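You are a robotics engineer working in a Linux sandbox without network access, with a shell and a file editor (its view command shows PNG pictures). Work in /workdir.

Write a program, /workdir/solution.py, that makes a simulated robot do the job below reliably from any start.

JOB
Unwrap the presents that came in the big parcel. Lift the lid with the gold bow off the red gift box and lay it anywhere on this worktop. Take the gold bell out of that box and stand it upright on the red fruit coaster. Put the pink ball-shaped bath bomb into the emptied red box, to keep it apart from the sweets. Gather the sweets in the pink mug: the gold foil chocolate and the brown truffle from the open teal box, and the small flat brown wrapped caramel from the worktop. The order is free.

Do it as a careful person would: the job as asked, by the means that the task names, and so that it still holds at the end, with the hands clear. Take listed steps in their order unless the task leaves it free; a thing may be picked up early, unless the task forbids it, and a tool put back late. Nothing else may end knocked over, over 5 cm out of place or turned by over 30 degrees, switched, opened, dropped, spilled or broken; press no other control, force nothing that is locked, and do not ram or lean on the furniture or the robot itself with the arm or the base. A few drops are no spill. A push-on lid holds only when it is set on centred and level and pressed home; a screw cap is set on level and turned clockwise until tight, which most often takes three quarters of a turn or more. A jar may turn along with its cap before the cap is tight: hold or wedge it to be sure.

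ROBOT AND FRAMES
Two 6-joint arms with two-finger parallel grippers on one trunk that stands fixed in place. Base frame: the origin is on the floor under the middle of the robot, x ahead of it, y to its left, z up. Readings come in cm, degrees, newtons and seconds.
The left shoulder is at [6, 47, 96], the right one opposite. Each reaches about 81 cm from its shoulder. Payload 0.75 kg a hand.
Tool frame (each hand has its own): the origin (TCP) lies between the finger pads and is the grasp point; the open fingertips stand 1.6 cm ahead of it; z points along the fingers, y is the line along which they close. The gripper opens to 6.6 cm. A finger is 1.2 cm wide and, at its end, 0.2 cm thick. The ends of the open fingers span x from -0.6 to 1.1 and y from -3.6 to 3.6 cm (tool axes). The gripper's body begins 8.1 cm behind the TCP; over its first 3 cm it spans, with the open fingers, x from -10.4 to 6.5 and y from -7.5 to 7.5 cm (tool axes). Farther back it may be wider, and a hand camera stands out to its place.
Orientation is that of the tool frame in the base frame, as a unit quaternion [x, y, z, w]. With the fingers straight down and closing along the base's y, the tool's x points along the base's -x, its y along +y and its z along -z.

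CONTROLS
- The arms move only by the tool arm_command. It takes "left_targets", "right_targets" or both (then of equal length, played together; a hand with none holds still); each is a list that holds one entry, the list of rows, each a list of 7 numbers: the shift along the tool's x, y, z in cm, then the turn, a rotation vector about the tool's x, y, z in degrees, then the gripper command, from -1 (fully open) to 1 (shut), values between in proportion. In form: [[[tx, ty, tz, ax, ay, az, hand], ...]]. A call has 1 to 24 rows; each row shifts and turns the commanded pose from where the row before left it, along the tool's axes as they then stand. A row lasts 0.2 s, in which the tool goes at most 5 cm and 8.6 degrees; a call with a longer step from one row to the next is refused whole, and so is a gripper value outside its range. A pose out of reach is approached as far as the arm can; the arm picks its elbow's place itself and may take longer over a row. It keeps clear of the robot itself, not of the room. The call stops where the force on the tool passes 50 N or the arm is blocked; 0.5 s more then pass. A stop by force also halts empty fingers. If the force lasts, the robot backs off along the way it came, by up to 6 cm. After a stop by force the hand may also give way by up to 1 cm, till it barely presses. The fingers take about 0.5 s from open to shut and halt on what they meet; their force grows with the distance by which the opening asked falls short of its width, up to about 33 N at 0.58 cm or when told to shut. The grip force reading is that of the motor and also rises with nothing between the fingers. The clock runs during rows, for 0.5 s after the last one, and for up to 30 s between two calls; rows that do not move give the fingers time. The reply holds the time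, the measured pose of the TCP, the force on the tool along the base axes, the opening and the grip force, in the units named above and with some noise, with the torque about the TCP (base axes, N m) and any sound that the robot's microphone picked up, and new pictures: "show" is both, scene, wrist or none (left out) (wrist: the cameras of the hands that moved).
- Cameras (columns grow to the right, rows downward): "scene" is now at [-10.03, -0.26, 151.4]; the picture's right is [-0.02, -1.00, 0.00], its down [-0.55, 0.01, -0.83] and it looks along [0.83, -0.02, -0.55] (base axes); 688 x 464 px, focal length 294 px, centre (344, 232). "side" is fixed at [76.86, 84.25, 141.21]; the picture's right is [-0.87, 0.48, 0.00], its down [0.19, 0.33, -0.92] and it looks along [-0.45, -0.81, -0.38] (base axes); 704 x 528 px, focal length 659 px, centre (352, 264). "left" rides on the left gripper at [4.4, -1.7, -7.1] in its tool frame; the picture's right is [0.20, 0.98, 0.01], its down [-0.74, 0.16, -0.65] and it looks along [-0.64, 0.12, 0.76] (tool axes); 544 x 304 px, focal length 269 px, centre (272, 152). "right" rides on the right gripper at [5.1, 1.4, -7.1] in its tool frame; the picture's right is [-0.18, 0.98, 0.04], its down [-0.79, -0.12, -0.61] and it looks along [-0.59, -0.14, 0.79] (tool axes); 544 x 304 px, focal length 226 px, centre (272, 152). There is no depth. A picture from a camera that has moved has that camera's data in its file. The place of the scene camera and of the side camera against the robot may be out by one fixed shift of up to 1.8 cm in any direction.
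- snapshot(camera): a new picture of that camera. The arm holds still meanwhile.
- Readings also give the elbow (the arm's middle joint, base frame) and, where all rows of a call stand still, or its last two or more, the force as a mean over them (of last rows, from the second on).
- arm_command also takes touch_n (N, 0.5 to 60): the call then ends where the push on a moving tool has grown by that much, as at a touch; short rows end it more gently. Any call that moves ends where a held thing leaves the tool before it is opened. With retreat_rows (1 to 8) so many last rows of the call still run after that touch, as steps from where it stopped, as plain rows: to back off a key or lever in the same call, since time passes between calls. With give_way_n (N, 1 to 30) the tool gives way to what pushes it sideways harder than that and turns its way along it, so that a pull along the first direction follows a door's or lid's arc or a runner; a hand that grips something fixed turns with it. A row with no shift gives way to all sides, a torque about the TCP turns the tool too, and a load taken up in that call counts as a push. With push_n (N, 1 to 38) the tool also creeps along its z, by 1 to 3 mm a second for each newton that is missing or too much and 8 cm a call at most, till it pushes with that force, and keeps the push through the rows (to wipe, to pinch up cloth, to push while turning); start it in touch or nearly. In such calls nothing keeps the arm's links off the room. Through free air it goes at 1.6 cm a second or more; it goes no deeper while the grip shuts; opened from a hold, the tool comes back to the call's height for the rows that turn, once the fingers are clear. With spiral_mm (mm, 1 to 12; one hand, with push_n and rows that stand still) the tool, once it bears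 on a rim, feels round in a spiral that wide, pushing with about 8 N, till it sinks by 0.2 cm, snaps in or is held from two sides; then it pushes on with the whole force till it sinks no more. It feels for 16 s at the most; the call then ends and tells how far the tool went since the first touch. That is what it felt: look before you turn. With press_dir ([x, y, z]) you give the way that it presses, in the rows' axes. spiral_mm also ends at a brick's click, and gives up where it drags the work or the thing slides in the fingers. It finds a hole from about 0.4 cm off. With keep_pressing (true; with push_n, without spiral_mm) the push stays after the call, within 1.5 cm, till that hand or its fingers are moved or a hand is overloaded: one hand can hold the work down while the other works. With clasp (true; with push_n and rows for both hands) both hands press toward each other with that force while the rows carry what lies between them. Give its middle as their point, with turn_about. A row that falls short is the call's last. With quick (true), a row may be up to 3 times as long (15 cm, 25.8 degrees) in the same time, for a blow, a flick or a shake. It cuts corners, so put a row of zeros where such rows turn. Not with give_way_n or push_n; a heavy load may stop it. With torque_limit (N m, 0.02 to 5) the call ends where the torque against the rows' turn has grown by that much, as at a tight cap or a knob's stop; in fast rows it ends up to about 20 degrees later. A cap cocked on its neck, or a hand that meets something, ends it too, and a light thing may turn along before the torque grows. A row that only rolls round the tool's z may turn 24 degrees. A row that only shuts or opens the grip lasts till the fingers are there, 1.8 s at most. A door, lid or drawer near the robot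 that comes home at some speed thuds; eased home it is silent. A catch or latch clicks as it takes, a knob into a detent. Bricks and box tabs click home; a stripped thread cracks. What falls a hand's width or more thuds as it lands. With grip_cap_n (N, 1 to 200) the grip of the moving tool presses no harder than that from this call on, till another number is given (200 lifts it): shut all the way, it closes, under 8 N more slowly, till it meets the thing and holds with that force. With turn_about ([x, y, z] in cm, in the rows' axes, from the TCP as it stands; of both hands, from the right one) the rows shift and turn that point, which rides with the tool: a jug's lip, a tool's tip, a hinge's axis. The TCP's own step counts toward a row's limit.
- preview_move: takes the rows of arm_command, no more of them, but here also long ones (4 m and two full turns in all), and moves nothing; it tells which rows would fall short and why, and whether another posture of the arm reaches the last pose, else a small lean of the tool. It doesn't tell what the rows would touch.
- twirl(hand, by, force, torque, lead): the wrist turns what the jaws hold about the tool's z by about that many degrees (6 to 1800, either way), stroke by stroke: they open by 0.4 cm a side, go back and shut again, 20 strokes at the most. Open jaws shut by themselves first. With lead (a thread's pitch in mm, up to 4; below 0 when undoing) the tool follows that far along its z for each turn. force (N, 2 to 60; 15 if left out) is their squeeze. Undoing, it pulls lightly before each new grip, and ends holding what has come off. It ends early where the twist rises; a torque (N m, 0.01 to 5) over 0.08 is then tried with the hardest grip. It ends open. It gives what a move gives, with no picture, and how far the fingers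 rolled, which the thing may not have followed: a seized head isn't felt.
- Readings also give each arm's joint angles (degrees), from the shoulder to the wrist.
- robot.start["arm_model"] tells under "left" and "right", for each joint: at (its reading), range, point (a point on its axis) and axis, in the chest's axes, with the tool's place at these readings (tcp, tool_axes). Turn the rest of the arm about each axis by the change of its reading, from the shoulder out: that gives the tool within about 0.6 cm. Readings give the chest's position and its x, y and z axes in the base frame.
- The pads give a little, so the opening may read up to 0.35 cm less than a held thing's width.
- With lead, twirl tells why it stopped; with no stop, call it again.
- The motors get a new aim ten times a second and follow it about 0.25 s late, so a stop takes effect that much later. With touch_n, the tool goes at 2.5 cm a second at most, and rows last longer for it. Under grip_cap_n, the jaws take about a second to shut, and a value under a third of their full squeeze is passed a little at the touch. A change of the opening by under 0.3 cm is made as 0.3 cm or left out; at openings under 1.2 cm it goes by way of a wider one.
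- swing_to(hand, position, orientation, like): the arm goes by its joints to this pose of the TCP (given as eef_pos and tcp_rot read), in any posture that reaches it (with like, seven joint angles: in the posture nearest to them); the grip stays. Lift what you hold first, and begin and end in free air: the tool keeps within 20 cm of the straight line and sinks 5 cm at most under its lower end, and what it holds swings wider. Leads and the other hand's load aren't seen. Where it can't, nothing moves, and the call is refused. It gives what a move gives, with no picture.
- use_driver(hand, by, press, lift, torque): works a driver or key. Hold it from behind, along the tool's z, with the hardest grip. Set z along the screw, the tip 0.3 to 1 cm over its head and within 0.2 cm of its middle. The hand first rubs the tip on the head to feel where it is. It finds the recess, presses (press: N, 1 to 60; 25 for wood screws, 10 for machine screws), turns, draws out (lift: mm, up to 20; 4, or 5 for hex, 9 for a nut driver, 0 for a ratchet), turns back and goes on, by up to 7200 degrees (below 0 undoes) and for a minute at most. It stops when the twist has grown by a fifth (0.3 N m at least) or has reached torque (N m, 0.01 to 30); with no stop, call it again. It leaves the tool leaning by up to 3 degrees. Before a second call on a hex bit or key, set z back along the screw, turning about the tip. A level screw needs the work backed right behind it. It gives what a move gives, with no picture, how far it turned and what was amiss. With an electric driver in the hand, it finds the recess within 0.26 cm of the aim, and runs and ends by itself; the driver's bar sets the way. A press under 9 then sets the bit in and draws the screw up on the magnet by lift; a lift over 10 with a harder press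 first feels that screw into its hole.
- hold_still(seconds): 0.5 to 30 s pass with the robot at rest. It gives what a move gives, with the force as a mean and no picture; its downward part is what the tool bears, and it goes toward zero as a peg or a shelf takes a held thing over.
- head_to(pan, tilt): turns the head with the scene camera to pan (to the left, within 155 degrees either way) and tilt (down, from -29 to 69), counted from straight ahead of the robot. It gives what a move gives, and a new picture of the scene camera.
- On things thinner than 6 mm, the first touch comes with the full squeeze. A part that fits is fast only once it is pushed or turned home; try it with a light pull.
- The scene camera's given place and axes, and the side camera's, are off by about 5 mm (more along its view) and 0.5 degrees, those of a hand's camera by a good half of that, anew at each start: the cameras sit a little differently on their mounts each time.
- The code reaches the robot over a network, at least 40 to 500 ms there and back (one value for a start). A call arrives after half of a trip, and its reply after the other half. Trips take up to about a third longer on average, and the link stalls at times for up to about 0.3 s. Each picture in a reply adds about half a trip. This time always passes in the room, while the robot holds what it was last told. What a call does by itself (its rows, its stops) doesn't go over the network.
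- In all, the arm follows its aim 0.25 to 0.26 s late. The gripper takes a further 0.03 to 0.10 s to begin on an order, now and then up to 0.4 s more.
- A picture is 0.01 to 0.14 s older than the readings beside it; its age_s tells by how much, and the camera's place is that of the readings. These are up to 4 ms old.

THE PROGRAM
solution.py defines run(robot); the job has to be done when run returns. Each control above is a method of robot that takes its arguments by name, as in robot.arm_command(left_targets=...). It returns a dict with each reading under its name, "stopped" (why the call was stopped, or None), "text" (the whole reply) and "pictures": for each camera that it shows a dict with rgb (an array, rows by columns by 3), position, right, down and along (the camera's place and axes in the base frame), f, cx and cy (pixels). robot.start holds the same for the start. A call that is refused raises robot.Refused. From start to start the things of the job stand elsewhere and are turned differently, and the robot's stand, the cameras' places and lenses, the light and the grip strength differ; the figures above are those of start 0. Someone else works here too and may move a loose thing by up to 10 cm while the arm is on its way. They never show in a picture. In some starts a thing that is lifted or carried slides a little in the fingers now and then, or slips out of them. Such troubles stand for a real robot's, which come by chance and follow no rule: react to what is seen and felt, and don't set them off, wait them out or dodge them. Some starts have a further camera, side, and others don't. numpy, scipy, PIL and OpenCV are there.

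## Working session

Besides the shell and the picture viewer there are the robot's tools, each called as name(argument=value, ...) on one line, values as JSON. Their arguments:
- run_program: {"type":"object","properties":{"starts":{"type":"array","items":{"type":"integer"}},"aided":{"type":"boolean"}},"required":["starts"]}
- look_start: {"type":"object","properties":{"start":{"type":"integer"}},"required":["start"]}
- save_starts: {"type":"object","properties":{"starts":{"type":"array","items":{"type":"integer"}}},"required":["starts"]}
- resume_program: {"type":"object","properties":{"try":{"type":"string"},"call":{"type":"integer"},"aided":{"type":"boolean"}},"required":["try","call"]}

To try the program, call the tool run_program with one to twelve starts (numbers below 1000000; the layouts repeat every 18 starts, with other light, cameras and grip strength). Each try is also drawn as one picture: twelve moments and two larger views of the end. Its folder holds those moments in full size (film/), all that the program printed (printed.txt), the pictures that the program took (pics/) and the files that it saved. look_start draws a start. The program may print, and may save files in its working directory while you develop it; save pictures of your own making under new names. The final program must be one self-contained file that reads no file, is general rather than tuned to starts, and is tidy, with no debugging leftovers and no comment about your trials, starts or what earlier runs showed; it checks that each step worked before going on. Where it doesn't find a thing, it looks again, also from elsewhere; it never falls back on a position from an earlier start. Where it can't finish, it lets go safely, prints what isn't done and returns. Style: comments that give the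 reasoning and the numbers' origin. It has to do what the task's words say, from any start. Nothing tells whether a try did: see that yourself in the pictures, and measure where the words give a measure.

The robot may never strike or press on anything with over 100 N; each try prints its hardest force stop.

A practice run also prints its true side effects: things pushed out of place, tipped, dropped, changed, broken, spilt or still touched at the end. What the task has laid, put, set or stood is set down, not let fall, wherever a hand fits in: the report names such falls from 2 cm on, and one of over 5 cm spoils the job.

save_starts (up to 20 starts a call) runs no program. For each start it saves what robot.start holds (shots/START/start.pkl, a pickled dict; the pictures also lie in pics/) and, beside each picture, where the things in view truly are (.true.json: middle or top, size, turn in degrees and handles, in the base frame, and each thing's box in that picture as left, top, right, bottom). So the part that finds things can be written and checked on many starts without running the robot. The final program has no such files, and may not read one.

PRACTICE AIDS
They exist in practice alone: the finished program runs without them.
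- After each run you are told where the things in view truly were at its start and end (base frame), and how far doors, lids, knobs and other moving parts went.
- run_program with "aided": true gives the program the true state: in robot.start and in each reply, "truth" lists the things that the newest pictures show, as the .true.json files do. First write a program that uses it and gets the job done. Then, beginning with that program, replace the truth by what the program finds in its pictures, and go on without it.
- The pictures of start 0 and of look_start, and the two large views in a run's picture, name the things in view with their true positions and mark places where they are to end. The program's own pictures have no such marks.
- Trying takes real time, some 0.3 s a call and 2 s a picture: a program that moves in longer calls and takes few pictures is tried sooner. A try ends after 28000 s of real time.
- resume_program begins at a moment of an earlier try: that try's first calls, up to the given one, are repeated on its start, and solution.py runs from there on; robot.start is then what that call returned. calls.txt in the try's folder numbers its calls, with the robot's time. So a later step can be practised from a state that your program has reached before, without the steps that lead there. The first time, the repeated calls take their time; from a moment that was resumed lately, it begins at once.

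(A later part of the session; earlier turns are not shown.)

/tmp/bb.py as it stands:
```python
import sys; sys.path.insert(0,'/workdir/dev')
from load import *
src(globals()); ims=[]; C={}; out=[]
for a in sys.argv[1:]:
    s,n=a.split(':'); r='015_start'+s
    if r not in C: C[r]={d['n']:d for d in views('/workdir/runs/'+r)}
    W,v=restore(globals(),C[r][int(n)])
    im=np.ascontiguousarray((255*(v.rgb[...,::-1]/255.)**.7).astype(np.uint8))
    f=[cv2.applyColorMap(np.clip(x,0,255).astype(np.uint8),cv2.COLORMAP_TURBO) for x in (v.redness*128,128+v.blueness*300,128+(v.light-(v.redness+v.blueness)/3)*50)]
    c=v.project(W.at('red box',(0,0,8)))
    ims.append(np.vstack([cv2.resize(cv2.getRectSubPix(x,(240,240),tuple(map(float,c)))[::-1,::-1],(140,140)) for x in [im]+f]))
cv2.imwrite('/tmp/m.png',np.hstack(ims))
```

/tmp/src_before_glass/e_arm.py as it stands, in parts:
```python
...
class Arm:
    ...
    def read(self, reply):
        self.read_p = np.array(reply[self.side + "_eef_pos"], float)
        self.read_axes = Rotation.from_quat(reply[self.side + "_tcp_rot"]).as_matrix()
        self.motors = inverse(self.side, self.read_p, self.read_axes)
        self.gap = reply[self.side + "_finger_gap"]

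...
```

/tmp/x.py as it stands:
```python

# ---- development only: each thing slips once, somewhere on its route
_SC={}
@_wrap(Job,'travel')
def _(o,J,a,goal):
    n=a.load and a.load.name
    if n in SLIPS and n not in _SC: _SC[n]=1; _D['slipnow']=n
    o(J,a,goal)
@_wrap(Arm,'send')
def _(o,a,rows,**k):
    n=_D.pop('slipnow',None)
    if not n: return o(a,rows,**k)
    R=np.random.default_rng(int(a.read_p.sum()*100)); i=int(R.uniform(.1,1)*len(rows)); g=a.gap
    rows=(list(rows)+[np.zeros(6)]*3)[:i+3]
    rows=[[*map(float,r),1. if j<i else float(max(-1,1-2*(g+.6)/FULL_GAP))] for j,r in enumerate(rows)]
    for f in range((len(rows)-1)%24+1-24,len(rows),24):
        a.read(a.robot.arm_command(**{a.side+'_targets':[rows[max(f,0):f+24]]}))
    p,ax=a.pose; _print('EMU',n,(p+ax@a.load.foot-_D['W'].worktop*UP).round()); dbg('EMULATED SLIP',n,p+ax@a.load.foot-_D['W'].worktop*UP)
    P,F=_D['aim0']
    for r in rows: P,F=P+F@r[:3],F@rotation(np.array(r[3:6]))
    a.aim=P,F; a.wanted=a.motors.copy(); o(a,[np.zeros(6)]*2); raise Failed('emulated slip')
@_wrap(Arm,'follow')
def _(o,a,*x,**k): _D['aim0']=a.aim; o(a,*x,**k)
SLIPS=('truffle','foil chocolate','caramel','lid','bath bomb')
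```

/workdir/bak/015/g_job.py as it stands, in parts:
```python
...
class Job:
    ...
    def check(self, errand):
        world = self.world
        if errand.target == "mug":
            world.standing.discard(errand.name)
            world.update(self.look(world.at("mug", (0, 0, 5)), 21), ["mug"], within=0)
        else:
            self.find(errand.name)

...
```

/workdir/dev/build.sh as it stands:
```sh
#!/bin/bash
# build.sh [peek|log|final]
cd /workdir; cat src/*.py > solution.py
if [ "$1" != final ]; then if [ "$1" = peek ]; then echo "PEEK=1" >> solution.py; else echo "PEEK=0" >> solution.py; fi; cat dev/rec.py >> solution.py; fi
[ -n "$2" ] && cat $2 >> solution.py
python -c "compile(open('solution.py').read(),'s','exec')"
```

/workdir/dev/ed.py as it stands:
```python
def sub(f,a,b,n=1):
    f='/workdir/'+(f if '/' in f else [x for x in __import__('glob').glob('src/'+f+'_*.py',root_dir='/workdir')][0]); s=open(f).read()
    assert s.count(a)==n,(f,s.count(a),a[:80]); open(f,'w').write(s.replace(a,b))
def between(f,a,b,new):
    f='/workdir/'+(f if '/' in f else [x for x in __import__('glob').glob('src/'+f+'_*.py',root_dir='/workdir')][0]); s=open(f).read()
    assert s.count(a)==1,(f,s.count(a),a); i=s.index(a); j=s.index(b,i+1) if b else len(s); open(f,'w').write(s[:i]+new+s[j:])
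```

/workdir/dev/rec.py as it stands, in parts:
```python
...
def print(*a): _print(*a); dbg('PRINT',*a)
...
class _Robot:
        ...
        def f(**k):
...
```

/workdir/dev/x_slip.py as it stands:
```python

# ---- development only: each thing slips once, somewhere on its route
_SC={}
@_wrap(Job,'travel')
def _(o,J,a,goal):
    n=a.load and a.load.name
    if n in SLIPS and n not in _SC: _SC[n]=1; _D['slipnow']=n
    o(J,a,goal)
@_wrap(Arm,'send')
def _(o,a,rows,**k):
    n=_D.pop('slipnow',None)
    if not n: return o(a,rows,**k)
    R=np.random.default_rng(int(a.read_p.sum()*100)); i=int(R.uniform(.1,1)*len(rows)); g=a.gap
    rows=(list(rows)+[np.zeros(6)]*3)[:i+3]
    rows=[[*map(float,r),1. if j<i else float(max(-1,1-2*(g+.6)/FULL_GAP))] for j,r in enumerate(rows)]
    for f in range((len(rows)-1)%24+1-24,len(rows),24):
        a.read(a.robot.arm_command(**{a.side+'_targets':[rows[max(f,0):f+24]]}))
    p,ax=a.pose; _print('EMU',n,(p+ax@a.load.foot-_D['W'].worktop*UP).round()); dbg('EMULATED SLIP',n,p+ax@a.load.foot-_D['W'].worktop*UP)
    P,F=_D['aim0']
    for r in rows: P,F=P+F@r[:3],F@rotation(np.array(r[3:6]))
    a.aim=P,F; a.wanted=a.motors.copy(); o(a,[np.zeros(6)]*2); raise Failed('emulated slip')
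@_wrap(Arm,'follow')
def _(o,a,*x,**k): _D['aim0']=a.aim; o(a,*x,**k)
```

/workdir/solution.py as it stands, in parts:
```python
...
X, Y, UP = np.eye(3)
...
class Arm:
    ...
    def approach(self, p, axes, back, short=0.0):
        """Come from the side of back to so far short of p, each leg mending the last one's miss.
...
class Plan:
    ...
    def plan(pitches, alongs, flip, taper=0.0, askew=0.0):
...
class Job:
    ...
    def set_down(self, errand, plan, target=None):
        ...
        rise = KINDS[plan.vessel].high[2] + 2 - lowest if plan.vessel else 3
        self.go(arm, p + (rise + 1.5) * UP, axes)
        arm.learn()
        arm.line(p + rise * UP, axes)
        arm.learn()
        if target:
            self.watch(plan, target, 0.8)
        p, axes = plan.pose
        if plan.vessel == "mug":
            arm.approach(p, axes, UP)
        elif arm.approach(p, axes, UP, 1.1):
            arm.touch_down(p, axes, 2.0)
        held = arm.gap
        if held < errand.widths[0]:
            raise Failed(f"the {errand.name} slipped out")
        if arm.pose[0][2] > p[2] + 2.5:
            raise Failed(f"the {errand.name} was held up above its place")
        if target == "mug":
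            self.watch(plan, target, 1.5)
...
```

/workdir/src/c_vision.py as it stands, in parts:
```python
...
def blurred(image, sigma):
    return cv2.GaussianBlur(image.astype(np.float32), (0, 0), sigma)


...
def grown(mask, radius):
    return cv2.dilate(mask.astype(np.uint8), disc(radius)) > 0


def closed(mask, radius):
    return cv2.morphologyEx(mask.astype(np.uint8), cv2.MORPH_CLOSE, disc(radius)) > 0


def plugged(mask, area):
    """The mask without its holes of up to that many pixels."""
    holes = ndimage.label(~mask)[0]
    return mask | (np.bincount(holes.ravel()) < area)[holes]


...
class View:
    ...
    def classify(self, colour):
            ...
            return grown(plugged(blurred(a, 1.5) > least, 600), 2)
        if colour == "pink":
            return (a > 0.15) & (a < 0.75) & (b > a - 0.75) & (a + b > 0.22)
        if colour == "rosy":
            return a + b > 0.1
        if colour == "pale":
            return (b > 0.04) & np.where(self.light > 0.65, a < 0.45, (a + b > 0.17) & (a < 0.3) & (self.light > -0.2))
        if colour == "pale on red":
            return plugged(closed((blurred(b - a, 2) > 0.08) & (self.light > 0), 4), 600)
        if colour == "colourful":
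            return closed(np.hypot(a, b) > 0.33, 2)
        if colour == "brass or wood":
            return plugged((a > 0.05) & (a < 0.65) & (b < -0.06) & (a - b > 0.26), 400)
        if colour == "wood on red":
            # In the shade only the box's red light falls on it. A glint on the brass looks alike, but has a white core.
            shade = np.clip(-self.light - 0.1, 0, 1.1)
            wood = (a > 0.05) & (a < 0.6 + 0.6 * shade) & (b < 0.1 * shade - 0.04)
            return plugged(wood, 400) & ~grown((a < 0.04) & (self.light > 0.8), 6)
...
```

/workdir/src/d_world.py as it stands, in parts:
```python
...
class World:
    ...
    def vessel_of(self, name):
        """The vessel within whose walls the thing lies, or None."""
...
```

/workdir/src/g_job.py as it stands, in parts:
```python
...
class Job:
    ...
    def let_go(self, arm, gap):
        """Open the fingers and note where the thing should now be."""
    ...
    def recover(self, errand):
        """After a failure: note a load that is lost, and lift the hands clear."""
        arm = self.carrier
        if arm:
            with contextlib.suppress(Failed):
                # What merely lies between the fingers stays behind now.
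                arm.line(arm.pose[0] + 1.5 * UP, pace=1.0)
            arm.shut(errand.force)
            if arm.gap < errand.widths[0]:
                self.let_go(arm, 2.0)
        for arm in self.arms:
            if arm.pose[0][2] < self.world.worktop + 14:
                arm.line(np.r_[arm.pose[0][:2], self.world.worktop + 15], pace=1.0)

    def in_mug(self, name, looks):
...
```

View /tmp/m.png

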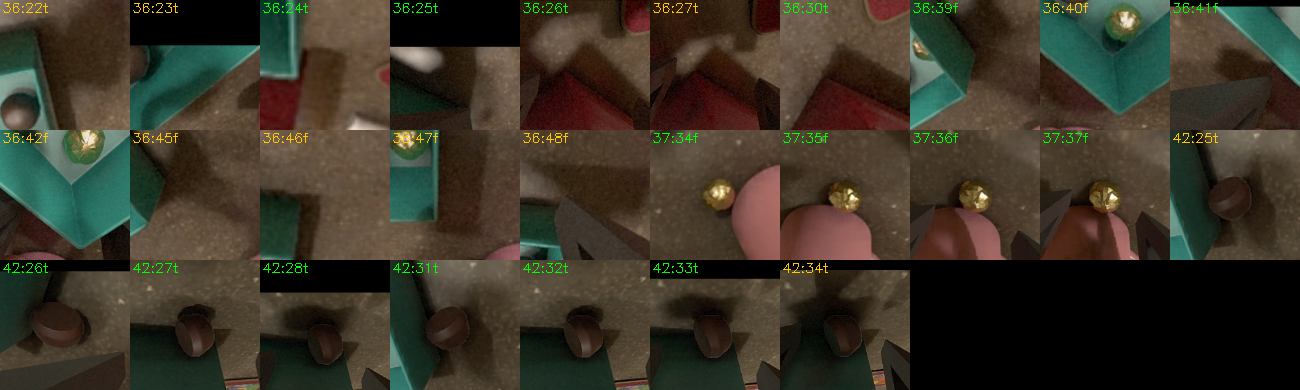

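```bash
cd /workdir && grep PRINT runs/048_start36/out.txt | cut -c1-110 | head -24; python - <<'E'
s=open('/workdir/dev/bb.py').read()
i=s.index("rules={"); j=s.index("\n",i)
s=s[:i]+'''def rule3(w,t,li,g=0):
    return lambda v: grown(plugged(closed((blurred(w*v.blueness-v.redness,2)>t)&(v.light>li),4),600),g)
rules={str(a):rule3(*a) for a in [(0,-.17,-.5),(.4,-.07,-.5),(.4,-.1,-.5),(.6,-.02,-.5),(.4,-.05,-.5,3),(.6,0,-.5,3),(.6,-.02,-.5,2)]}'''+s[j:]
open('/workdir/dev/bb.py','w').write(s)
E
python dev/bb.py
```

```text
 53 PRINT truffle: emulated slip
 79 PRINT truffle: the fingers were held up short of the truffle
 86 PRINT truffle: no hand can reach the truffle and carry it on
111 PRINT foil chocolate: emulated slip
137 PRINT foil chocolate: the fingers missed the foil chocolate
154 PRINT foil chocolate: no hand can reach the foil chocolate and carry it on
178 PRINT caramel: emulated slip
248 PRINT lid: emulated slip
313 PRINT lid: the lid was not found
383 PRINT truffle: the mug was not found
436 PRINT foil chocolate: the mug was not found
488 PRINT lid: the lid was not found
489 PRINT Not done: bringing the truffle to the mug.
489 PRINT Not done: bringing the foil chocolate to the mug.
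489 PRINT Not done: bringing the lid to the worktop.
489 PRINT Not done: bringing the bell to the coaster.
489 PRINT Not done: bringing the bath bomb to the red box.
(0, -0.17, -0.5) 102 / 115 miss 113:70 137:66 146:73 149:68 161:73 167:65 182:74 41:72 41:74 41:75 41:76 41:85 41:88 FALSE 41:84
(0.4, -0.07, -0.5) 103 / 115 miss 113:70 137:66 149:68 167:65 182:74 41:72 41:74 41:75 41:76 41:85 41:87 41:88 FALSE 41:84
(0.4, -0.1, -0.5) 98 / 115 miss 113:70 115:80 128:72 137:66 146:73 147:82 148:73 149:68 150:71 161:73 163:67 167:65 41:72 41:75 41:76 41:85 41:88 FALSE 135:66 41:84
(0.6, -0.02, -0.5) 100 / 115 miss 113:70 137:66 149:65 149:68 161:73 167:65 182:74 41:72 41:73 41:74 41:75 41:76 41:85 41:87 41:88 FALSE 135:66 41:84
(0.4, -0.05, -0.5, 3) 105 / 115 miss 113:70 149:68 150:71 163:66 167:65 41:72 41:75 41:76 41:85 41:88 FALSE 41:84
(0.6, 0, -0.5, 3) 106 / 115 miss 113:70 149:68 150:71 167:65 41:72 41:75 41:76 41:85 41:88 FALSE 135:66 41:84
(0.6, -0.02, -0.5, 2) 104 / 115 miss 113:70 137:66 149:68 150:71 161:73 167:65 41:72 41:75 41:76 41:85 41:88 FALSE 135:66 41:84
```

```bash
cd /workdir && sed -n '/view21 /,/view28 /p' runs/048_start42/out.txt | cut -c1-140; echo; sed -n '/view30 /,/view35 /p' runs/048_start37/out.txt | cut -c1-140; echo; sed -n '/EMULATED SLIP truffle/,/view25 /p' runs/048_start36/out.txt | cut -c1-140; grep -n "mug" runs/048_start36/out.txt | sed -n '/^.*:3[1-8][0-9] /p' | cut -c1-120 | head
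```

```text
 58 view21 l mug: MUG0 mug[0.1  0.   0.05]
 60 view22 SWEETS [0.32 0.   1.49]
 61 view23 s all: GIFT0 TEAL0 MUG0 COAS1 BATH0 
 63 view24 l mug: MUG0 mug[ 0.08 -0.    0.06]
 86 cand truffle [52.   38.13  0.    0.  ] [55.13 37.74  0.    0.  ] [69.45 64.74  0.    0.  ] [36.48 47.74  0.    0.  ]
 88 view25 l truf: TEAL0 MUG0 COAS0 FOIL1 
 90 view26 l truf: MUG0 TRUF0 truf[-0.21  0.29  1.01]
 90 PLAN sweet_grips left [-81.8  28.1  15.4] cost 6.22 p [51.6 38.1 92.2] q [  0  15 104 -36  48 107] clutter:1.4 teal box:0.9
 93 view27 l truf: TEAL0 coas999 TRUF5 truf[-0.07  0.6   0.99]
 97   approach True (0,0,-1)(1,1,0) off [-1.39  1.45  3.95]
 98 view28 l truf: GIFT0 TEAL0 TRUF-,0 truf[-0.4   1.6   0.99]

 90 view30 l mug: teal- MUG0 COAS1 CARA-,0 mug[ 0.02 -0.04 -0.06]
 92 view31 SWEETS [10.    1.26  7.67]
 93 view32 s all: GIFT0 TEAL0 MUG0 COAS0 BATH0 
 95 view33 l mug: TEAL0 MUG0 COAS1 CARA0 mug[ 0.02 -0.03 -0.05]
120 cand foil chocolate [41.25 32.88  0.    0.  ] [54.75 40.62  0.    0.  ] [47.75 42.38  0.    0.  ]
122 view34 l foil: teal- MUG0 coas- FOIL0 CARA0 foil[ 0.19 -0.14 -0.04]
122 PLAN sweet_grips left [97.8 15.3  0.9] cost 1.12 p [41.7 33.1 93.4] q [ -27   15   96   12   79 -129] mug:1.4
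124 view35 l foil: MUG0 FOIL0 CARA0 foil[ 0.18 -0.21 -0.07]

 52 EMULATED SLIP truffle [48.98 16.52 11.2 ]
 53 PRINT truffle: emulated slip
 55   shut 0.00 14.90
 56   let go 0.00 2.00
 57 view20 s all: GIFT0 TEAL0 MUG0 BATH0 
 60 view21 l mug: teal- MUG0 mug[-0.8   0.22  0.12]
 62 view22 l truf: GIFT0 TEAL1 MUG0 COAS0 FOIL0 
 64 view23 l truf: GIFT1 TEAL0 COAS0 
 66 view24 l truf: GIFT0 TEAL0 MUG3 COAS0 BATH1 TRUF999,0 truf[ 5.48 -9.   -0.36]
 66 PLAN sweet_grips left [-138.1    8.1   21.2] cost 24.36 p [51.6  3.7 93.5] q [-40  47  43 -12  70 102] gift:0.5 coaster:1.9 teal box:-0.
 68 view25 l truf: GIFT0 COAS0 TRUF3 truf[ 5.82 -9.12 -0.39]
149:316 view78 l mug:  
150:318 view79 l mug: RED 0 mug999,999 COAS2 BATH0 
151:321 view80 l mug: COAS0 
152:323 view81 l mug: COAS0 
153:351 cand mug
154:374 cand mug [54.29 26.12  0.    0.  ]
155:376 view82 l mug:  
156:378 view83 l mug: RED 0 mug999,999 COAS0 BATH0 
157:381 view84 l mug: COAS0 
158:383 view85 l mug:  
```

```bash
cd /workdir && PYTHONPATH=dev python - <<'E'
from ed import *
sub('c','''            return plugged(closed((blurred(b - a, 2) > 0.08) & (self.light > 0), 4), 600)
''','''            # Toward its edge the ball takes on the box's red.
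            return grown(plugged(closed((blurred(a - 0.4 * b, 2) < 0.05) & (self.light > -0.5), 4), 600), 3)
''')
sub('g','''                self.let_go(arm, 2.0)
''','''                self.let_go(arm, 2.0)
                if errand.grips is sweet_grips and not self.world.vessel_of(errand.name):
                    # A chocolate bounces, and in a single view a shadow may pass for it. So it is sought afresh.
                    self.world.standing.discard(errand.name)
''')
E
(cat dev/x_slip.py; echo "SLIPS=('truffle','foil chocolate','caramel'); _D['leave']=('lid','bell','bath bomb')") > /tmp/x.py; dev/build.sh log /tmp/x.py
```

```text
(no output)
```

run_program(starts=[36,39,43,44,47,50], aided=true)

```text
start 36: the program ran to its end; ended at 774 s after 346 calls; force stops 0; side effects: none; picture: runs/054_start36/film.png
truly, at the start (base frame, cm): box lid middle [45.7, -4.2, 101.0], turned -82.0 degrees; fruit coaster middle [62.4, 4.2, 91.6], turned 60.0 degrees; wrapped caramel middle [44.5, 35.5, 92.3], turned 161.0 degrees; mug middle [55.1, 23.5, 96.1], turned -103.0 degrees; chocolate truffle middle [44.4, 10.8, 92.9], turned -76.0 degrees; bath bomb middle [43.9, -38.2, 94.4], turned 148.0 degrees; gift box middle [45.7, -4.2, 96.2], turned -82.0 degrees; bag of sugar middle [36.9, -62.0, 98.4], turned -180.0 degrees; front packing tape middle [56.7, -24.9, 99.9], turned -90.0 degrees; mug middle [61.4, 38.8, 96.3], turned -110.0 degrees; wooden star middle [41.7, -75.6, 92.2], turned -90.0 degrees; gift box middle [43.8, 12.7, 94.5], turned -76.0 degrees
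truly, at the end (base frame, cm): box lid middle [45.4, -4.4, 101.0], turned -81.0 degrees; fruit coaster middle [62.4, 4.2, 91.6], turned 60.0 degrees; wrapped caramel middle [55.4, 25.6, 95.3], turned -27.0 degrees; mug middle [55.1, 23.5, 96.1], turned -103.0 degrees; foil chocolate middle [52.2, 21.6, 92.2], turned -97.0 degrees; chocolate truffle middle [53.0, 3.1, 92.7], turned 15.0 degrees; bath bomb middle [43.9, -38.2, 94.4], turned 148.0 degrees; gift box middle [45.5, -4.3, 96.2], turned -81.0 degrees; bag of sugar middle [36.9, -62.0, 98.4], turned -180.0 degrees; front packing tape middle [56.7, -24.9, 99.9], turned -90.0 degrees; mug middle [61.4, 38.8, 96.3], turned -110.0 degrees; wooden star middle [41.7, -75.6, 92.2], turned -90.0 degrees
truly, parts that move: top kitchen chest drawer slides from 0 (shut) to 585 (open) mm: 0 at the start, 0 to 0 on the way, 0 at the end; second kitchen chest drawer slides from 0 (shut) to 585 (open) mm: 0 at the start, 0 to 0 on the way, 0 at the end
EMU truffle [55. 26. 13.]
truffle: emulated slip
truffle: the fingers were held up short of the truffle
truffle: no hand can reach the truffle and carry it on
EMU foil chocolate [51. 22. 13.]
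foil chocolate: emulated slip
foil chocolate: no hand can reach the foil chocolate and carry it on
EMU caramel [45. 35.  5.]
caramel: emulated slip
caramel: the caramel was held up above its place
caramel: stopped in row 11 (left hand): the held thing left the tool; the commanded pose is now the measured one
truffle: no hand can reach the truffle and carry it on
foil chocolate: no hand can reach the foil chocolate and carry it on
Not done: bringing the truffle to the mug.
Not done: bringing the foil chocolate to the mug.

start 39: the program ran to its end; ended at 305 s after 140 calls; force stops 0; side effects: none; picture: runs/054_start39/film.png
truly, at the start (base frame, cm): box lid middle [51.9, 13.5, 100.7], turned -78.0 degrees; fruit coaster middle [68.6, 30.4, 91.3], turned 165.0 degrees; wrapped caramel middle [41.3, 48.7, 92.0], turned -98.0 degrees; mug middle [57.4, 43.8, 95.8], turned -92.0 degrees; foil chocolate middle [47.7, 33.4, 92.4], turned -89.0 degrees; chocolate truffle middle [48.0, 29.4, 92.6], turned -89.0 degrees; bath bomb middle [53.5, -20.2, 94.0], turned 52.0 degrees; gift box middle [51.9, 13.4, 95.9], turned -78.0 degrees; lid middle [52.0, -44.4, 103.1], turned 94.0 degrees; cocoa tin middle [52.0, -44.4, 97.4], turned 94.0 degrees; gift box middle [47.8, 31.4, 94.2], turned -89.0 degrees; wooden star middle [54.8, -57.8, 91.9], turned -84.0 degrees; lid middle [35.7, 67.9, 106.4], turned 42.0 degrees; coffee jar middle [35.7, 67.9, 99.2], turned 42.0 degrees; tumbler middle [50.3, 60.4, 95.8], turned 152.0 degrees
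truly, at the end (base frame, cm): box lid middle [51.9, 13.5, 100.7], turned -78.0 degrees; fruit coaster middle [68.6, 30.4, 91.3], turned 165.0 degrees; wrapped caramel middle [58.1, 45.6, 95.4], turned -170.0 degrees; mug middle [57.5, 43.9, 95.8], turned -92.0 degrees; foil chocolate middle [58.8, 47.3, 92.7], turned -80.0 degrees; chocolate truffle middle [55.8, 46.0, 93.0], turned 111.0 degrees; bath bomb middle [53.5, -20.2, 94.0], turned 52.0 degrees; gift box middle [51.9, 13.4, 95.9], turned -78.0 degrees; lid middle [35.7, 67.9, 106.4], turned 42.0 degrees; lid middle [52.0, -44.4, 103.1], turned 94.0 degrees; coffee jar middle [35.7, 67.9, 99.2], turned 42.0 degrees; cocoa tin middle [52.0, -44.4, 97.4], turned 94.0 degrees; tumbler middle [50.3, 60.4, 95.8], turned 152.0 degrees; gift box middle [47.8, 31.4, 94.2], turned -89.0 degrees; wooden star middle [54.8, -57.8, 91.9], turned -84.0 degrees; mug middle [62.5, 58.0, 96.0], turned -104.0 degrees
truly, parts that move: top kitchen chest drawer slides from 0 (shut) to 585 (open) mm: 0 at the start, 0 to 0 on the way, 0 at the end
EMU truffle [57. 46. 13.]
truffle: emulated slip
EMU foil chocolate [57. 45. 13.]
foil chocolate: emulated slip
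EMU caramel [58. 46. 17.]
caramel: emulated slip

start 43: the program ran to its end; ended at 618 s after 322 calls; force stops 0; side effects: none; picture: runs/054_start43/film.png
truly, at the start (base frame, cm): box lid middle [42.4, 4.6, 100.5], turned -94.0 degrees; fruit coaster middle [66.2, 14.8, 91.1], turned 160.0 degrees; wrapped caramel middle [41.6, 36.2, 91.9], turned -107.0 degrees; mug middle [46.7, 45.4, 95.7], turned 82.0 degrees; foil chocolate middle [43.2, 24.4, 92.2], turned -98.0 degrees; chocolate truffle middle [42.9, 20.4, 92.4], turned -98.0 degrees; bath bomb middle [28.6, -28.1, 94.0], turned -112.0 degrees; gift box middle [42.4, 4.6, 95.8], turned -94.0 degrees; gift box middle [43.1, 22.4, 94.0], turned -98.0 degrees; wooden star middle [32.1, -66.7, 91.7], turned 85.0 degrees; lid middle [64.5, 31.7, 114.0], turned -134.0 degrees; big parcel middle [64.0, -48.8, 99.4], turned -95.0 degrees; front packing tape middle [51.9, -17.6, 99.4], turned -95.0 degrees; juice carton middle [64.5, 31.7, 102.6], turned -134.0 degrees; marker pen middle [59.5, 1.6, 91.8], turned -105.0 degrees
truly, at the end (base frame, cm): box lid middle [42.4, 4.6, 100.5], turned -94.0 degrees; fruit coaster middle [66.2, 14.8, 91.1], turned 160.0 degrees; wrapped caramel middle [46.3, 43.1, 94.7], turned 46.0 degrees; mug middle [46.6, 45.4, 95.7], turned 82.0 degrees; foil chocolate middle [47.0, 41.5, 92.5], turned 141.0 degrees; chocolate truffle middle [48.0, 43.8, 92.7], turned 40.0 degrees; bath bomb middle [28.6, -28.1, 94.0], turned -112.0 degrees; gift box middle [42.4, 4.6, 95.8], turned -94.0 degrees; lid middle [38.3, 63.9, 101.3], turned 17.0 degrees; peanut butter jar middle [38.3, 63.9, 96.4], turned 17.0 degrees; wooden star middle [32.1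, -66.7, 91.7], turned 85.0 degrees; lid middle [64.5, 31.7, 114.0], turned -134.0 degrees; big parcel middle [64.0, -48.8, 99.4], turned -95.0 degrees; gift box middle [42.9, 22.4, 94.0], turned -98.0 degrees; mug middle [62.7, 45.3, 95.8], turned -115.0 degrees; juice carton middle [64.5, 31.7, 102.6], turned -134.0 degrees
truly, parts that move: top kitchen chest drawer slides from 0 (shut) to 585 (open) mm: 0 at the start, 0 to 0 on the way, 0 at the end; second kitchen chest drawer slides from 0 (shut) to 585 (open) mm: 0 at the start, 0 to 0 on the way, 0 at the end
EMU truffle [47. 42. 13.]
truffle: emulated slip
EMU foil chocolate [47. 44. 13.]
foil chocolate: emulated slip
EMU caramel [47. 44. 16.]
caramel: emulated slip
caramel: the caramel is no longer where it was
caramel: the caramel is no longer where it was

start 44: the program ran to its end; ended at 388 s after 202 calls; force stops 0; side effects: none; picture: runs/054_start44/film.png
truly, at the start (base frame, cm): box lid middle [48.1, 13.1, 100.0], turned -89.0 degrees; fruit coaster middle [67.1, 35.2, 90.6], turned -5.0 degrees; wrapped caramel middle [33.4, 42.3, 91.4], turned 168.0 degrees; mug middle [43.1, 51.3, 95.2], turned 92.0 degrees; foil chocolate middle [42.7, 32.1, 91.7], turned -74.0 degrees; chocolate truffle middle [44.0, 28.3, 91.9], turned -74.0 degrees; bath bomb middle [47.3, -23.5, 93.5], turned -9.0 degrees; gift box middle [48.1, 13.0, 95.3], turned -89.0 degrees; tumbler middle [51.4, -46.6, 95.0], turned -94.0 degrees; gift box middle [43.4, 30.2, 93.5], turned -74.0 degrees; wooden star middle [51.2, -57.0, 91.2], turned -84.0 degrees; teaspoon middle [52.6, -71.7, 90.8], turned -83.0 degrees
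truly, at the end (base frame, cm): box lid middle [48.1, 13.1, 100.0], turned -89.0 degrees; fruit coaster middle [67.1, 35.2, 90.6], turned -5.0 degrees; wrapped caramel middle [43.5, 49.5, 94.1], turned 134.0 degrees; mug middle [43.1, 51.3, 95.2], turned 92.0 degrees; foil chocolate middle [44.6, 50.4, 92.0], turned 144.0 degrees; chocolate truffle middle [42.1, 51.4, 92.4], turned 13.0 degrees; bath bomb middle [47.3, -23.5, 93.5], turned -9.0 degrees; gift box middle [48.1, 13.0, 95.3], turned -89.0 degrees; tumbler middle [51.4, -46.6, 95.0], turned -94.0 degrees; gift box middle [43.6, 30.2, 93.5], turned -75.0 degrees; wooden star middle [51.2, -57.0, 91.2], turned -84.0 degrees; mug middle [58.9, 58.9, 95.3], turned -104.0 degrees
truly, parts that move: top kitchen chest drawer slides from 0 (shut) to 585 (open) mm: 0 at the start, 0 to 0 on the way, 0 at the end; second kitchen chest drawer slides from 0 (shut) to 585 (open) mm: 0 at the start, 0 to 0 on the way, 0 at the end
EMU truffle [45. 41. 12.]
truffle: emulated slip
EMU foil chocolate [43. 50. 13.]
foil chocolate: emulated slip
EMU caramel [35. 44.  5.]
caramel: emulated slip

start 47: the program ran to its end; ended at 723 s after 330 calls; force stops 0; side effects: none; picture: runs/054_start47/film.png
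truly, at the start (base frame, cm): box lid middle [42.3, 9.8, 99.9], turned -101.0 degrees; fruit coaster middle [60.0, 19.8, 90.4], turned -97.0 degrees; wrapped caramel middle [43.1, 50.9, 91.2], turned -168.0 degrees; mug middle [49.7, 34.5, 95.0], turned -94.0 degrees; foil chocolate middle [39.9, 29.1, 91.5], turned -90.0 degrees; chocolate truffle middle [40.2, 25.1, 91.8], turned -90.0 degrees; bath bomb middle [35.3, -21.7, 93.3], turned 78.0 degrees; gift box middle [42.3, 9.8, 95.1], turned -101.0 degrees; gift box middle [40.0, 27.1, 93.4], turned -90.0 degrees; wooden star middle [37.5, -61.2, 91.1], turned -90.0 degrees; teaspoon middle [37.2, -75.9, 90.6], turned -90.0 degrees; big parcel middle [67.7, -40.6, 98.7], turned -90.0 degrees; marker pen middle [58.7, 9.3, 91.1], turned -100.0 degrees
truly, at the end (base frame, cm): box lid middle [42.3, 9.8, 99.9], turned -101.0 degrees; fruit coaster middle [60.0, 19.8, 90.4], turned -97.0 degrees; wrapped caramel middle [49.1, 35.0, 94.2], turned 13.0 degrees; mug middle [49.1, 33.2, 95.0], turned -102.0 degrees; foil chocolate middle [44.2, 31.6, 97.3], turned -82.0 degrees; chocolate truffle middle [48.2, 35.9, 92.2], turned -91.0 degrees; bath bomb middle [35.3, -21.7, 93.3], turned 78.0 degrees; gift box middle [42.3, 9.8, 95.1], turned -101.0 degrees; tumbler middle [33.7, 63.9, 94.8], turned -98.0 degrees; wooden star middle [37.5, -61.2, 91.1], turned -90.0 degrees; gift box middle [40.0, 27.1, 93.4], turned -90.0 degrees; mug middle [57.9, 53.1, 95.2], turned -110.0 degrees; big parcel middle [67.7, -40.6, 98.7], turned -90.0 degrees; teaspoon middle [37.2, -75.9, 90.6], turned -90.0 degrees
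truly, parts that move: top kitchen chest drawer slides from 0 (shut) to 585 (open) mm: 0 at the start, 0 to 0 on the way, 0 at the end; second kitchen chest drawer slides from 0 (shut) to 585 (open) mm: 0 at the start, 0 to 0 on the way, 0 at the end; kitchen scale tare button slides from 0 (shut) to 2 (open) mm: -0 at the start, -0 to -0 on the way, -0 at the end; disposer switch turns from -25 (shut) to 25 (open) degrees: -25 at the start, -25 to -25 on the way, -25 at the end; filter tap handle turns from 0 (shut) to 90 (open) degrees: -0 at the start, -0 to -0 on the way, -0 at the end
EMU truffle [44. 30. 11.]
truffle: emulated slip
EMU foil chocolate [48. 36. 13.]
foil chocolate: emulated slip
foil chocolate: the foil chocolate is no longer where it was
foil chocolate: the foil chocolate is no longer where it was
foil chocolate: the fingers missed the foil chocolate
foil chocolate: the foil chocolate is no longer where it was
foil chocolate: the foil chocolate is no longer where it was
EMU caramel [48. 42. 17.]
caramel: emulated slip
foil chocolate: no hand can reach the foil chocolate and carry it on
Not done: bringing the foil chocolate to the mug.

start 50: the program ran to its end; ended at 394 s after 223 calls; force stops 1, the hardest at 62 N; side effects: none; picture: runs/054_start50/film.png
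truly, at the start (base frame, cm): box lid middle [40.9, 9.3, 99.6], turned -91.0 degrees; fruit coaster middle [56.7, 17.2, 90.2], turned 74.0 degrees; wrapped caramel middle [33.4, 44.4, 91.0], turned 61.0 degrees; mug middle [52.7, 29.8, 94.8], turned -48.0 degrees; foil chocolate middle [39.7, 29.8, 91.3], turned -103.0 degrees; chocolate truffle middle [39.1, 25.9, 91.5], turned -103.0 degrees; bath bomb middle [42.2, -25.1, 92.9], turned -39.0 degrees; gift box middle [40.9, 9.3, 94.9], turned -91.0 degrees; wooden star middle [38.7, -60.5, 90.8], turned -76.0 degrees; gift box middle [39.4, 27.9, 93.1], turned -103.0 degrees; big parcel middle [64.5, -42.8, 98.5], turned -92.0 degrees; lid middle [47.3, 54.3, 113.1], turned 50.0 degrees; marker pen middle [57.4, 7.4, 90.9], turned -103.0 degrees; teaspoon middle [32.6, -76.9, 90.4], turned -92.0 degrees; front packing tape middle [50.8, -12.2, 98.5], turned -92.0 degrees; juice carton middle [47.3, 54.3, 101.7], turned 50.0 degrees
truly, at the end (base frame, cm): box lid middle [40.9, 9.3, 99.6], turned -91.0 degrees; fruit coaster middle [56.7, 17.2, 90.2], turned 74.0 degrees; wrapped caramel middle [51.7, 31.0, 93.8], turned 94.0 degrees; mug middle [52.7, 29.8, 94.8], turned -48.0 degrees; foil chocolate middle [50.9, 32.7, 91.6], turned 125.0 degrees; chocolate truffle middle [53.3, 31.1, 91.9], turned 108.0 degrees; bath bomb middle [42.2, -25.1, 92.9], turned -39.0 degrees; gift box middle [40.9, 9.3, 94.9], turned -91.0 degrees; lid middle [47.3, 54.3, 113.1], turned 50.0 degrees; juice carton middle [47.3, 54.3, 101.7], turned 50.0 degrees; wooden star middle [38.7, -60.5, 90.8], turned -76.0 degrees; tumbler middle [32.8, 66.2, 94.7], turned 90.0 degrees; gift box middle [39.4, 27.9, 93.1], turned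 -103.0 degrees; mug middle [58.4, 51.2, 94.9], turned -112.0 degrees; big parcel middle [64.5, -42.8, 98.5], turned -92.0 degrees; teaspoon middle [32.6, -76.9, 90.4], turned -92.0 degrees
truly, parts that move: glass cupboard light button slides from 0 (shut) to 2 (open) mm: -0 at the start, -0 to -0 on the way, -0 at the end; top kitchen chest drawer slides from 0 (shut) to 585 (open) mm: 0 at the start, 0 to 0 on the way, 0 at the end; second kitchen chest drawer slides from 0 (shut) to 585 (open) mm: 0 at the start, 0 to 0 on the way, 0 at the end
EMU truffle [52. 31. 13.]
truffle: emulated slip
EMU foil chocolate [52. 31. 13.]
foil chocolate: emulated slip
caramel: stopped in row 5 (left hand): the held thing left the tool; the commanded pose is now the measured one
EMU caramel [48. 38. 15.]
caramel: emulated slip
caramel: stopped in row 1 (left hand): the force on the tool passed its limit at 62 N (the readings are from after the stop); the commanded pose is now the measured one
```

```bash
cd /workdir; sed -n '/EMULATED SLIP caramel/,$p' runs/054_start50/out.txt | cut -c1-190; echo; sed -n '/EMULATED SLIP caramel/,/ERRAND/p' runs/054_start36/out.txt | grep -v view | cut -c1-190
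```

```text
141 EMULATED SLIP caramel [48.35 38.08 15.36]
142 PRINT caramel: emulated slip
144   shut 0.02 0.10
145   let go 0.02 2.02
146 view44 s all: GIFT0 TEAL0 MUG0 BATH0 
149 view45 l mug: MUG0 COAS0 CARA4 mug[ 0.57 -0.4  -0.19]
151 view46 l cara: teal- MUG0 CARA0 cara[-1.56 -2.38  1.88]
151 PLAN caramel_grips left [ 4.3  3.4 18.7 -2.4] cost 8.68 p [52.  38.6 91.6] q [ -9  28  79  -3  77 109] clutter:0.4 mug:0.9
153 view47 l cara: gift- TEAL0 MUG0 CARA0 cara[-1.48 -2.29  1.86]
157   approach True (0,0,2)(0,0,-2) off [0.24 0.02 4.67]
158 view48 l cara: teal- MUG0 CARA0 cara[-1.49 -2.24  1.85]
160   approach True (0,0,0)(0,0,0) off [0.1  0.01 1.98]
161 view49 l cara: MUG0 cara-,- 
164   approach True (0,0,1)(1,-1,0)(-1,0,-1) off [ 0.08 -0.03  0.08]
166   shut 2.21 7.60
167 PLAN onto_worktop left [ 30.8  35.4 -95.9] cost 1.49 p [30.2 38.1 91.5] q [-17 -12 132  -5  59  63] 
167   route True room -0.16 -0.23 h 4 7 9 9 9 8
171   approach True (0,0,0)(-1,0,1) off [0.06 0.02 1.05]
177   touch_down True (0,0,0)(-1,0,-1)(0,0,-1)(0,0,-1)(0,0,-4)(-1,0,-7) off [ 0.06  0.   -0.04]
178 STOPPED stopped in row 1 (left hand): the force on the tool passed its limit at 62 N (the readings are from after the stop); the commanded pose is now the measured one
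178 PRINT caramel: stopped in row 1 (left hand): the force on the tool passed its limit at 62 N (the readings are from after the stop); the commanded pose is now the measured one
180 view50 s all: GIFT0 TEAL0 MUG0 BATH0 CARA5 
183 view51 l mug: MUG0 COAS0 mug[ 0.59 -0.48 -0.25]
185 view52 l cara: TEAL0 CARA0 cara[ 0.41 -0.4   1.82]
185 PLAN caramel_grips left [32.   0.4  0.   0. ] cost 0.69 p [29.9 38.3 91.7] q [  5 -12 139 -38  60 113] 
188 view53 l cara: GIFT0 TEAL0 CARA0 cara[ 0.46 -0.42  1.82]
192   approach True (0,-1,0)(0,-1,0) off [-0.14  2.47  3.82]
193 view54 l cara: GIFT0 TEAL0 MUG0 CARA0 cara[ 0.46 -0.43  1.84]
195   approach True (0,0,1)(0,0,-1) off [-0.04  1.1   1.76]
196 view55 l cara: GIFT0 TEAL0 CARA0 cara[ 0.47 -0.45  1.83]
199   approach True (-1,1,0)(0,1,0)(0,0,0) off [-0.02 -0.02  0.02]
201   shut 2.23 3.10
202 PLAN into_mug left [-153.   -21.8   -4.4    0.2    0.5    8.2] cost 6.90 p [51.9 31.  99.2] q [-27  19  80  21  72 122] mug:0.8
202   route True room 2.99 3.34 h 4 7 10 10 10 11 13 13
205 view56 s mug: GIFT0 TEAL0 MUG0 BATH0 mug[ 0.63 -0.47 -0.24]
212   approach True (0,0,-1)(0,-1,1)(0,1,-1)(0,1,0)(0,-1,-1)(0,0,2)(0,-1,-2) off [0.04 0.07 0.15]
213 view57 s mug: GIFT0 TEAL0 BATH0 
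214   let go 2.07 2.48
219 view58 l mug: MUG0 COAS0 mug[ 0.58 -0.43 -0.24]
221 view59 SWEETS [21.51  2.12 19.86]
223 END clock 393.60 cpu 51.43 [-0.15 -0.02  0.67 -0.72 -2.92 -3.36 -0.07  0.05 -0.19 -0.   -0.14 -0.06 -0.06 -0.09  0.14 -0.07] [ 0.11  0.24  0.27 -2.61 -0.96 -2.19  0.02  0.06  0.12 -0.05 

208 EMULATED SLIP caramel [44.73 35.02  5.33]
209 PRINT caramel: emulated slip
211   shut 0.00 4.10
212   let go 0.00 2.00
222 PLAN caramel_grips left [43.4  0.5  0.   0. ] cost 1.96 p [45.2 32.7 93.3] q [ -39   17  103   46   72 -115] mug:1.3
229   approach True (7,0,9)(9,-5,6) off [-2.31 -1.68  3.13]
232   approach True (9,-8,1)(5,-7,-2) off [-1.15 -0.24  1.84]
236   approach True (6,-7,-1)(6,-7,-1)(6,-7,-3) off [-0.61  0.7   0.32]
238   shut 2.30 8.60
239 PLAN into_mug left [-139.5  -12.5    2.2    0.6    0.5    7.8] cost 6.87 p [ 54.8  25.7 100.3] q [-28  32  56  11  86 112] mug:0.7
239   route True room 6.50 3.24 h 4 6 7 11 13 14
246   approach False (22,-39,-16)(21,-34,-15) off [-2.14  3.38 11.02]
246 PRINT caramel: the caramel was held up above its place
248   shut 2.30 7.60
250   route True room 6.98 3.33 h 15 14 13 14
253 PLAN into_mug left [-108.6   -6.4    9.     0.6    0.     8. ] cost 7.08 p [ 55.   25.  100.6] q [-27  32  54   8  86  81] mug:0.8
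253   route True room 8.33 3.35 h 18 13
254 STOPPED stopped in row 11 (left hand): the held thing left the tool; the commanded pose is now the measured one
254 PRINT caramel: stopped in row 11 (left hand): the held thing left the tool; the commanded pose is now the measured one
256   shut 0.00 15.90
257   let go 0.00 2.00
292 cand caramel [ 69.78  15.     0.   -48.52] [76.22 76.78  0.   40.12] [ 58.59  29.22   0.   -23.85]
297 PLAN caramel_grips left [48.   0.7  0.   0. ] cost 6.98 p [69.4 15.8 93.2] q [-20  53  43 -31  45  43] top:1.3 mug:0.6
304   approach True (-2,-1,-2)(1,1,0) off [-0.83  0.76  4.36]
307   approach True (0,0,1)(2,0,4) off [-0.53  0.33  1.59]
311   approach True (-3,0,-6)(1,-1,0)(0,1,1) off [-0.02 -0.05 -0.08]
313   shut 2.11 7.30
314 PLAN into_mug left [-115.6  -10.9    4.6    0.4    0.3    7.7] cost 5.78 p [ 54.9  25.8 100.7] q [-28  34  50  11  91  88] mug:1.0
314   route True room 3.20 2.48 h 3 8 13 11 10 12 13
324   approach True (0,-1,-1)(1,-1,4)(-1,0,-3)(0,0,1)(0,-1,1)(1,-1,0)(0,1,-1) off [-0.02 -0.09  0.06]
326   let go 2.07 2.47
333 ERRAND truffle
```

```bash
cd /workdir && grep -B4 "EMULATED SLIP caramel" runs/054_start36/out.txt | cut -c1-170; tail -n 60 runs/054_start50/fric.txt | head -0; python - <<'E'
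import numpy as np,glob
a=np.loadtxt('/workdir/runs/054_start50/fric.txt'); f=np.linalg.norm(a[:,-3:],axis=1); print(np.sort(f)[-6:].round(1))
for r in sorted(glob.glob('/workdir/runs/04[56]*/fric.txt')):
    a=np.loadtxt(r); f=np.linalg.norm(a[:,-3:],axis=1); print(round(f.max()),end=' ')
E
grep -l "passed its limit" runs/*/out.txt
```

```text
206   shut 2.61 6.90
207 PLAN into_mug left [-128.1  -21.8    3.8    0.6    0.4    8.2] cost 7.45 p [ 55.1  25.8 100.7] q [-31  32  57  21  85  96] mug:0.8
207   route True room 5.33 3.36 h 4 6 8 13 13 14
208 STOPPED stopped in row 6 (left hand): the held thing left the tool; the commanded pose is now the measured one
208 EMULATED SLIP caramel [44.73 35.02  5.33]
[25.9 26.2 26.5 26.8 29.6 33.2]
38 38 36 38 34 39 36 36 37 38 33 38 35 32 38 36 36 33 37 38 34 32 39 38 runs/035_start143/out.txt
runs/036_start143/out.txt
runs/054_start50/out.txt
```

```bash
cd /workdir && PYTHONPATH=dev python - <<'E'
from ed import *
sub('g','''        if plan.vessel == "mug":
            arm.approach(p, axes, UP)
''','''        if errand.target == "mug":
            # A sweet on the worktop lies level with the fingertips, which must stay off it to open freely.
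            arm.approach(p, axes, UP, 0.0 if plan.vessel else 0.4)
''')
E
dev/build.sh final && awk 'length>120' solution.py | wc -l && mkdir -p bak/055 && cp src/*.py bak/055/ && grep -n -i -E "\b(trial|tried|debug|todo|layout|start [0-9]|run [0-9]|earlier|open\(|pickle|truth)" solution.py; python - <<'E'
import ast,re,collections
s=open('/workdir/solution.py').read(); t=ast.parse(s)
names=collections.Counter(re.findall(r'[A-Za-z_]\w*',s))
for n in ast.walk(t):
    if isinstance(n,(ast.FunctionDef,ast.ClassDef)) and names[n.name]<2: print('unused def',n.name)
    if isinstance(n,ast.FunctionDef):
        st={x.id for x in ast.walk(n) if isinstance(x,ast.Name) and isinstance(x.ctx,ast.Store)}|{a.arg for a in n.args.args}
        ld={x.id for x in ast.walk(n) if isinstance(x,ast.Name) and isinstance(x.ctx,ast.Load)}
        if st-ld-{'_','self'}: print(n.name,st-ld-{'_','self'})
    if isinstance(n,ast.Name) and isinstance(n.ctx,ast.Store) and names[n.id]<2: print('unused',n.id)
    if isinstance(n,ast.Attribute) and isinstance(n.ctx,ast.Store) and names[n.attr]<2: print('unused attr',n.attr)
E
md5sum solution.py
```

```text
0
1293:    The way is tried at many heights, and the cheapest course through that grid is found step by step.
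1371:        for earlier in away_from:
1372:            cost += 4 * np.exp(-(length(sight - earlier) / 0.3) ** 2)
into_red_box {'gap'}
unused def __getitem__
8041fa8c0c63303dad4da4f49baccb82  solution.py
```

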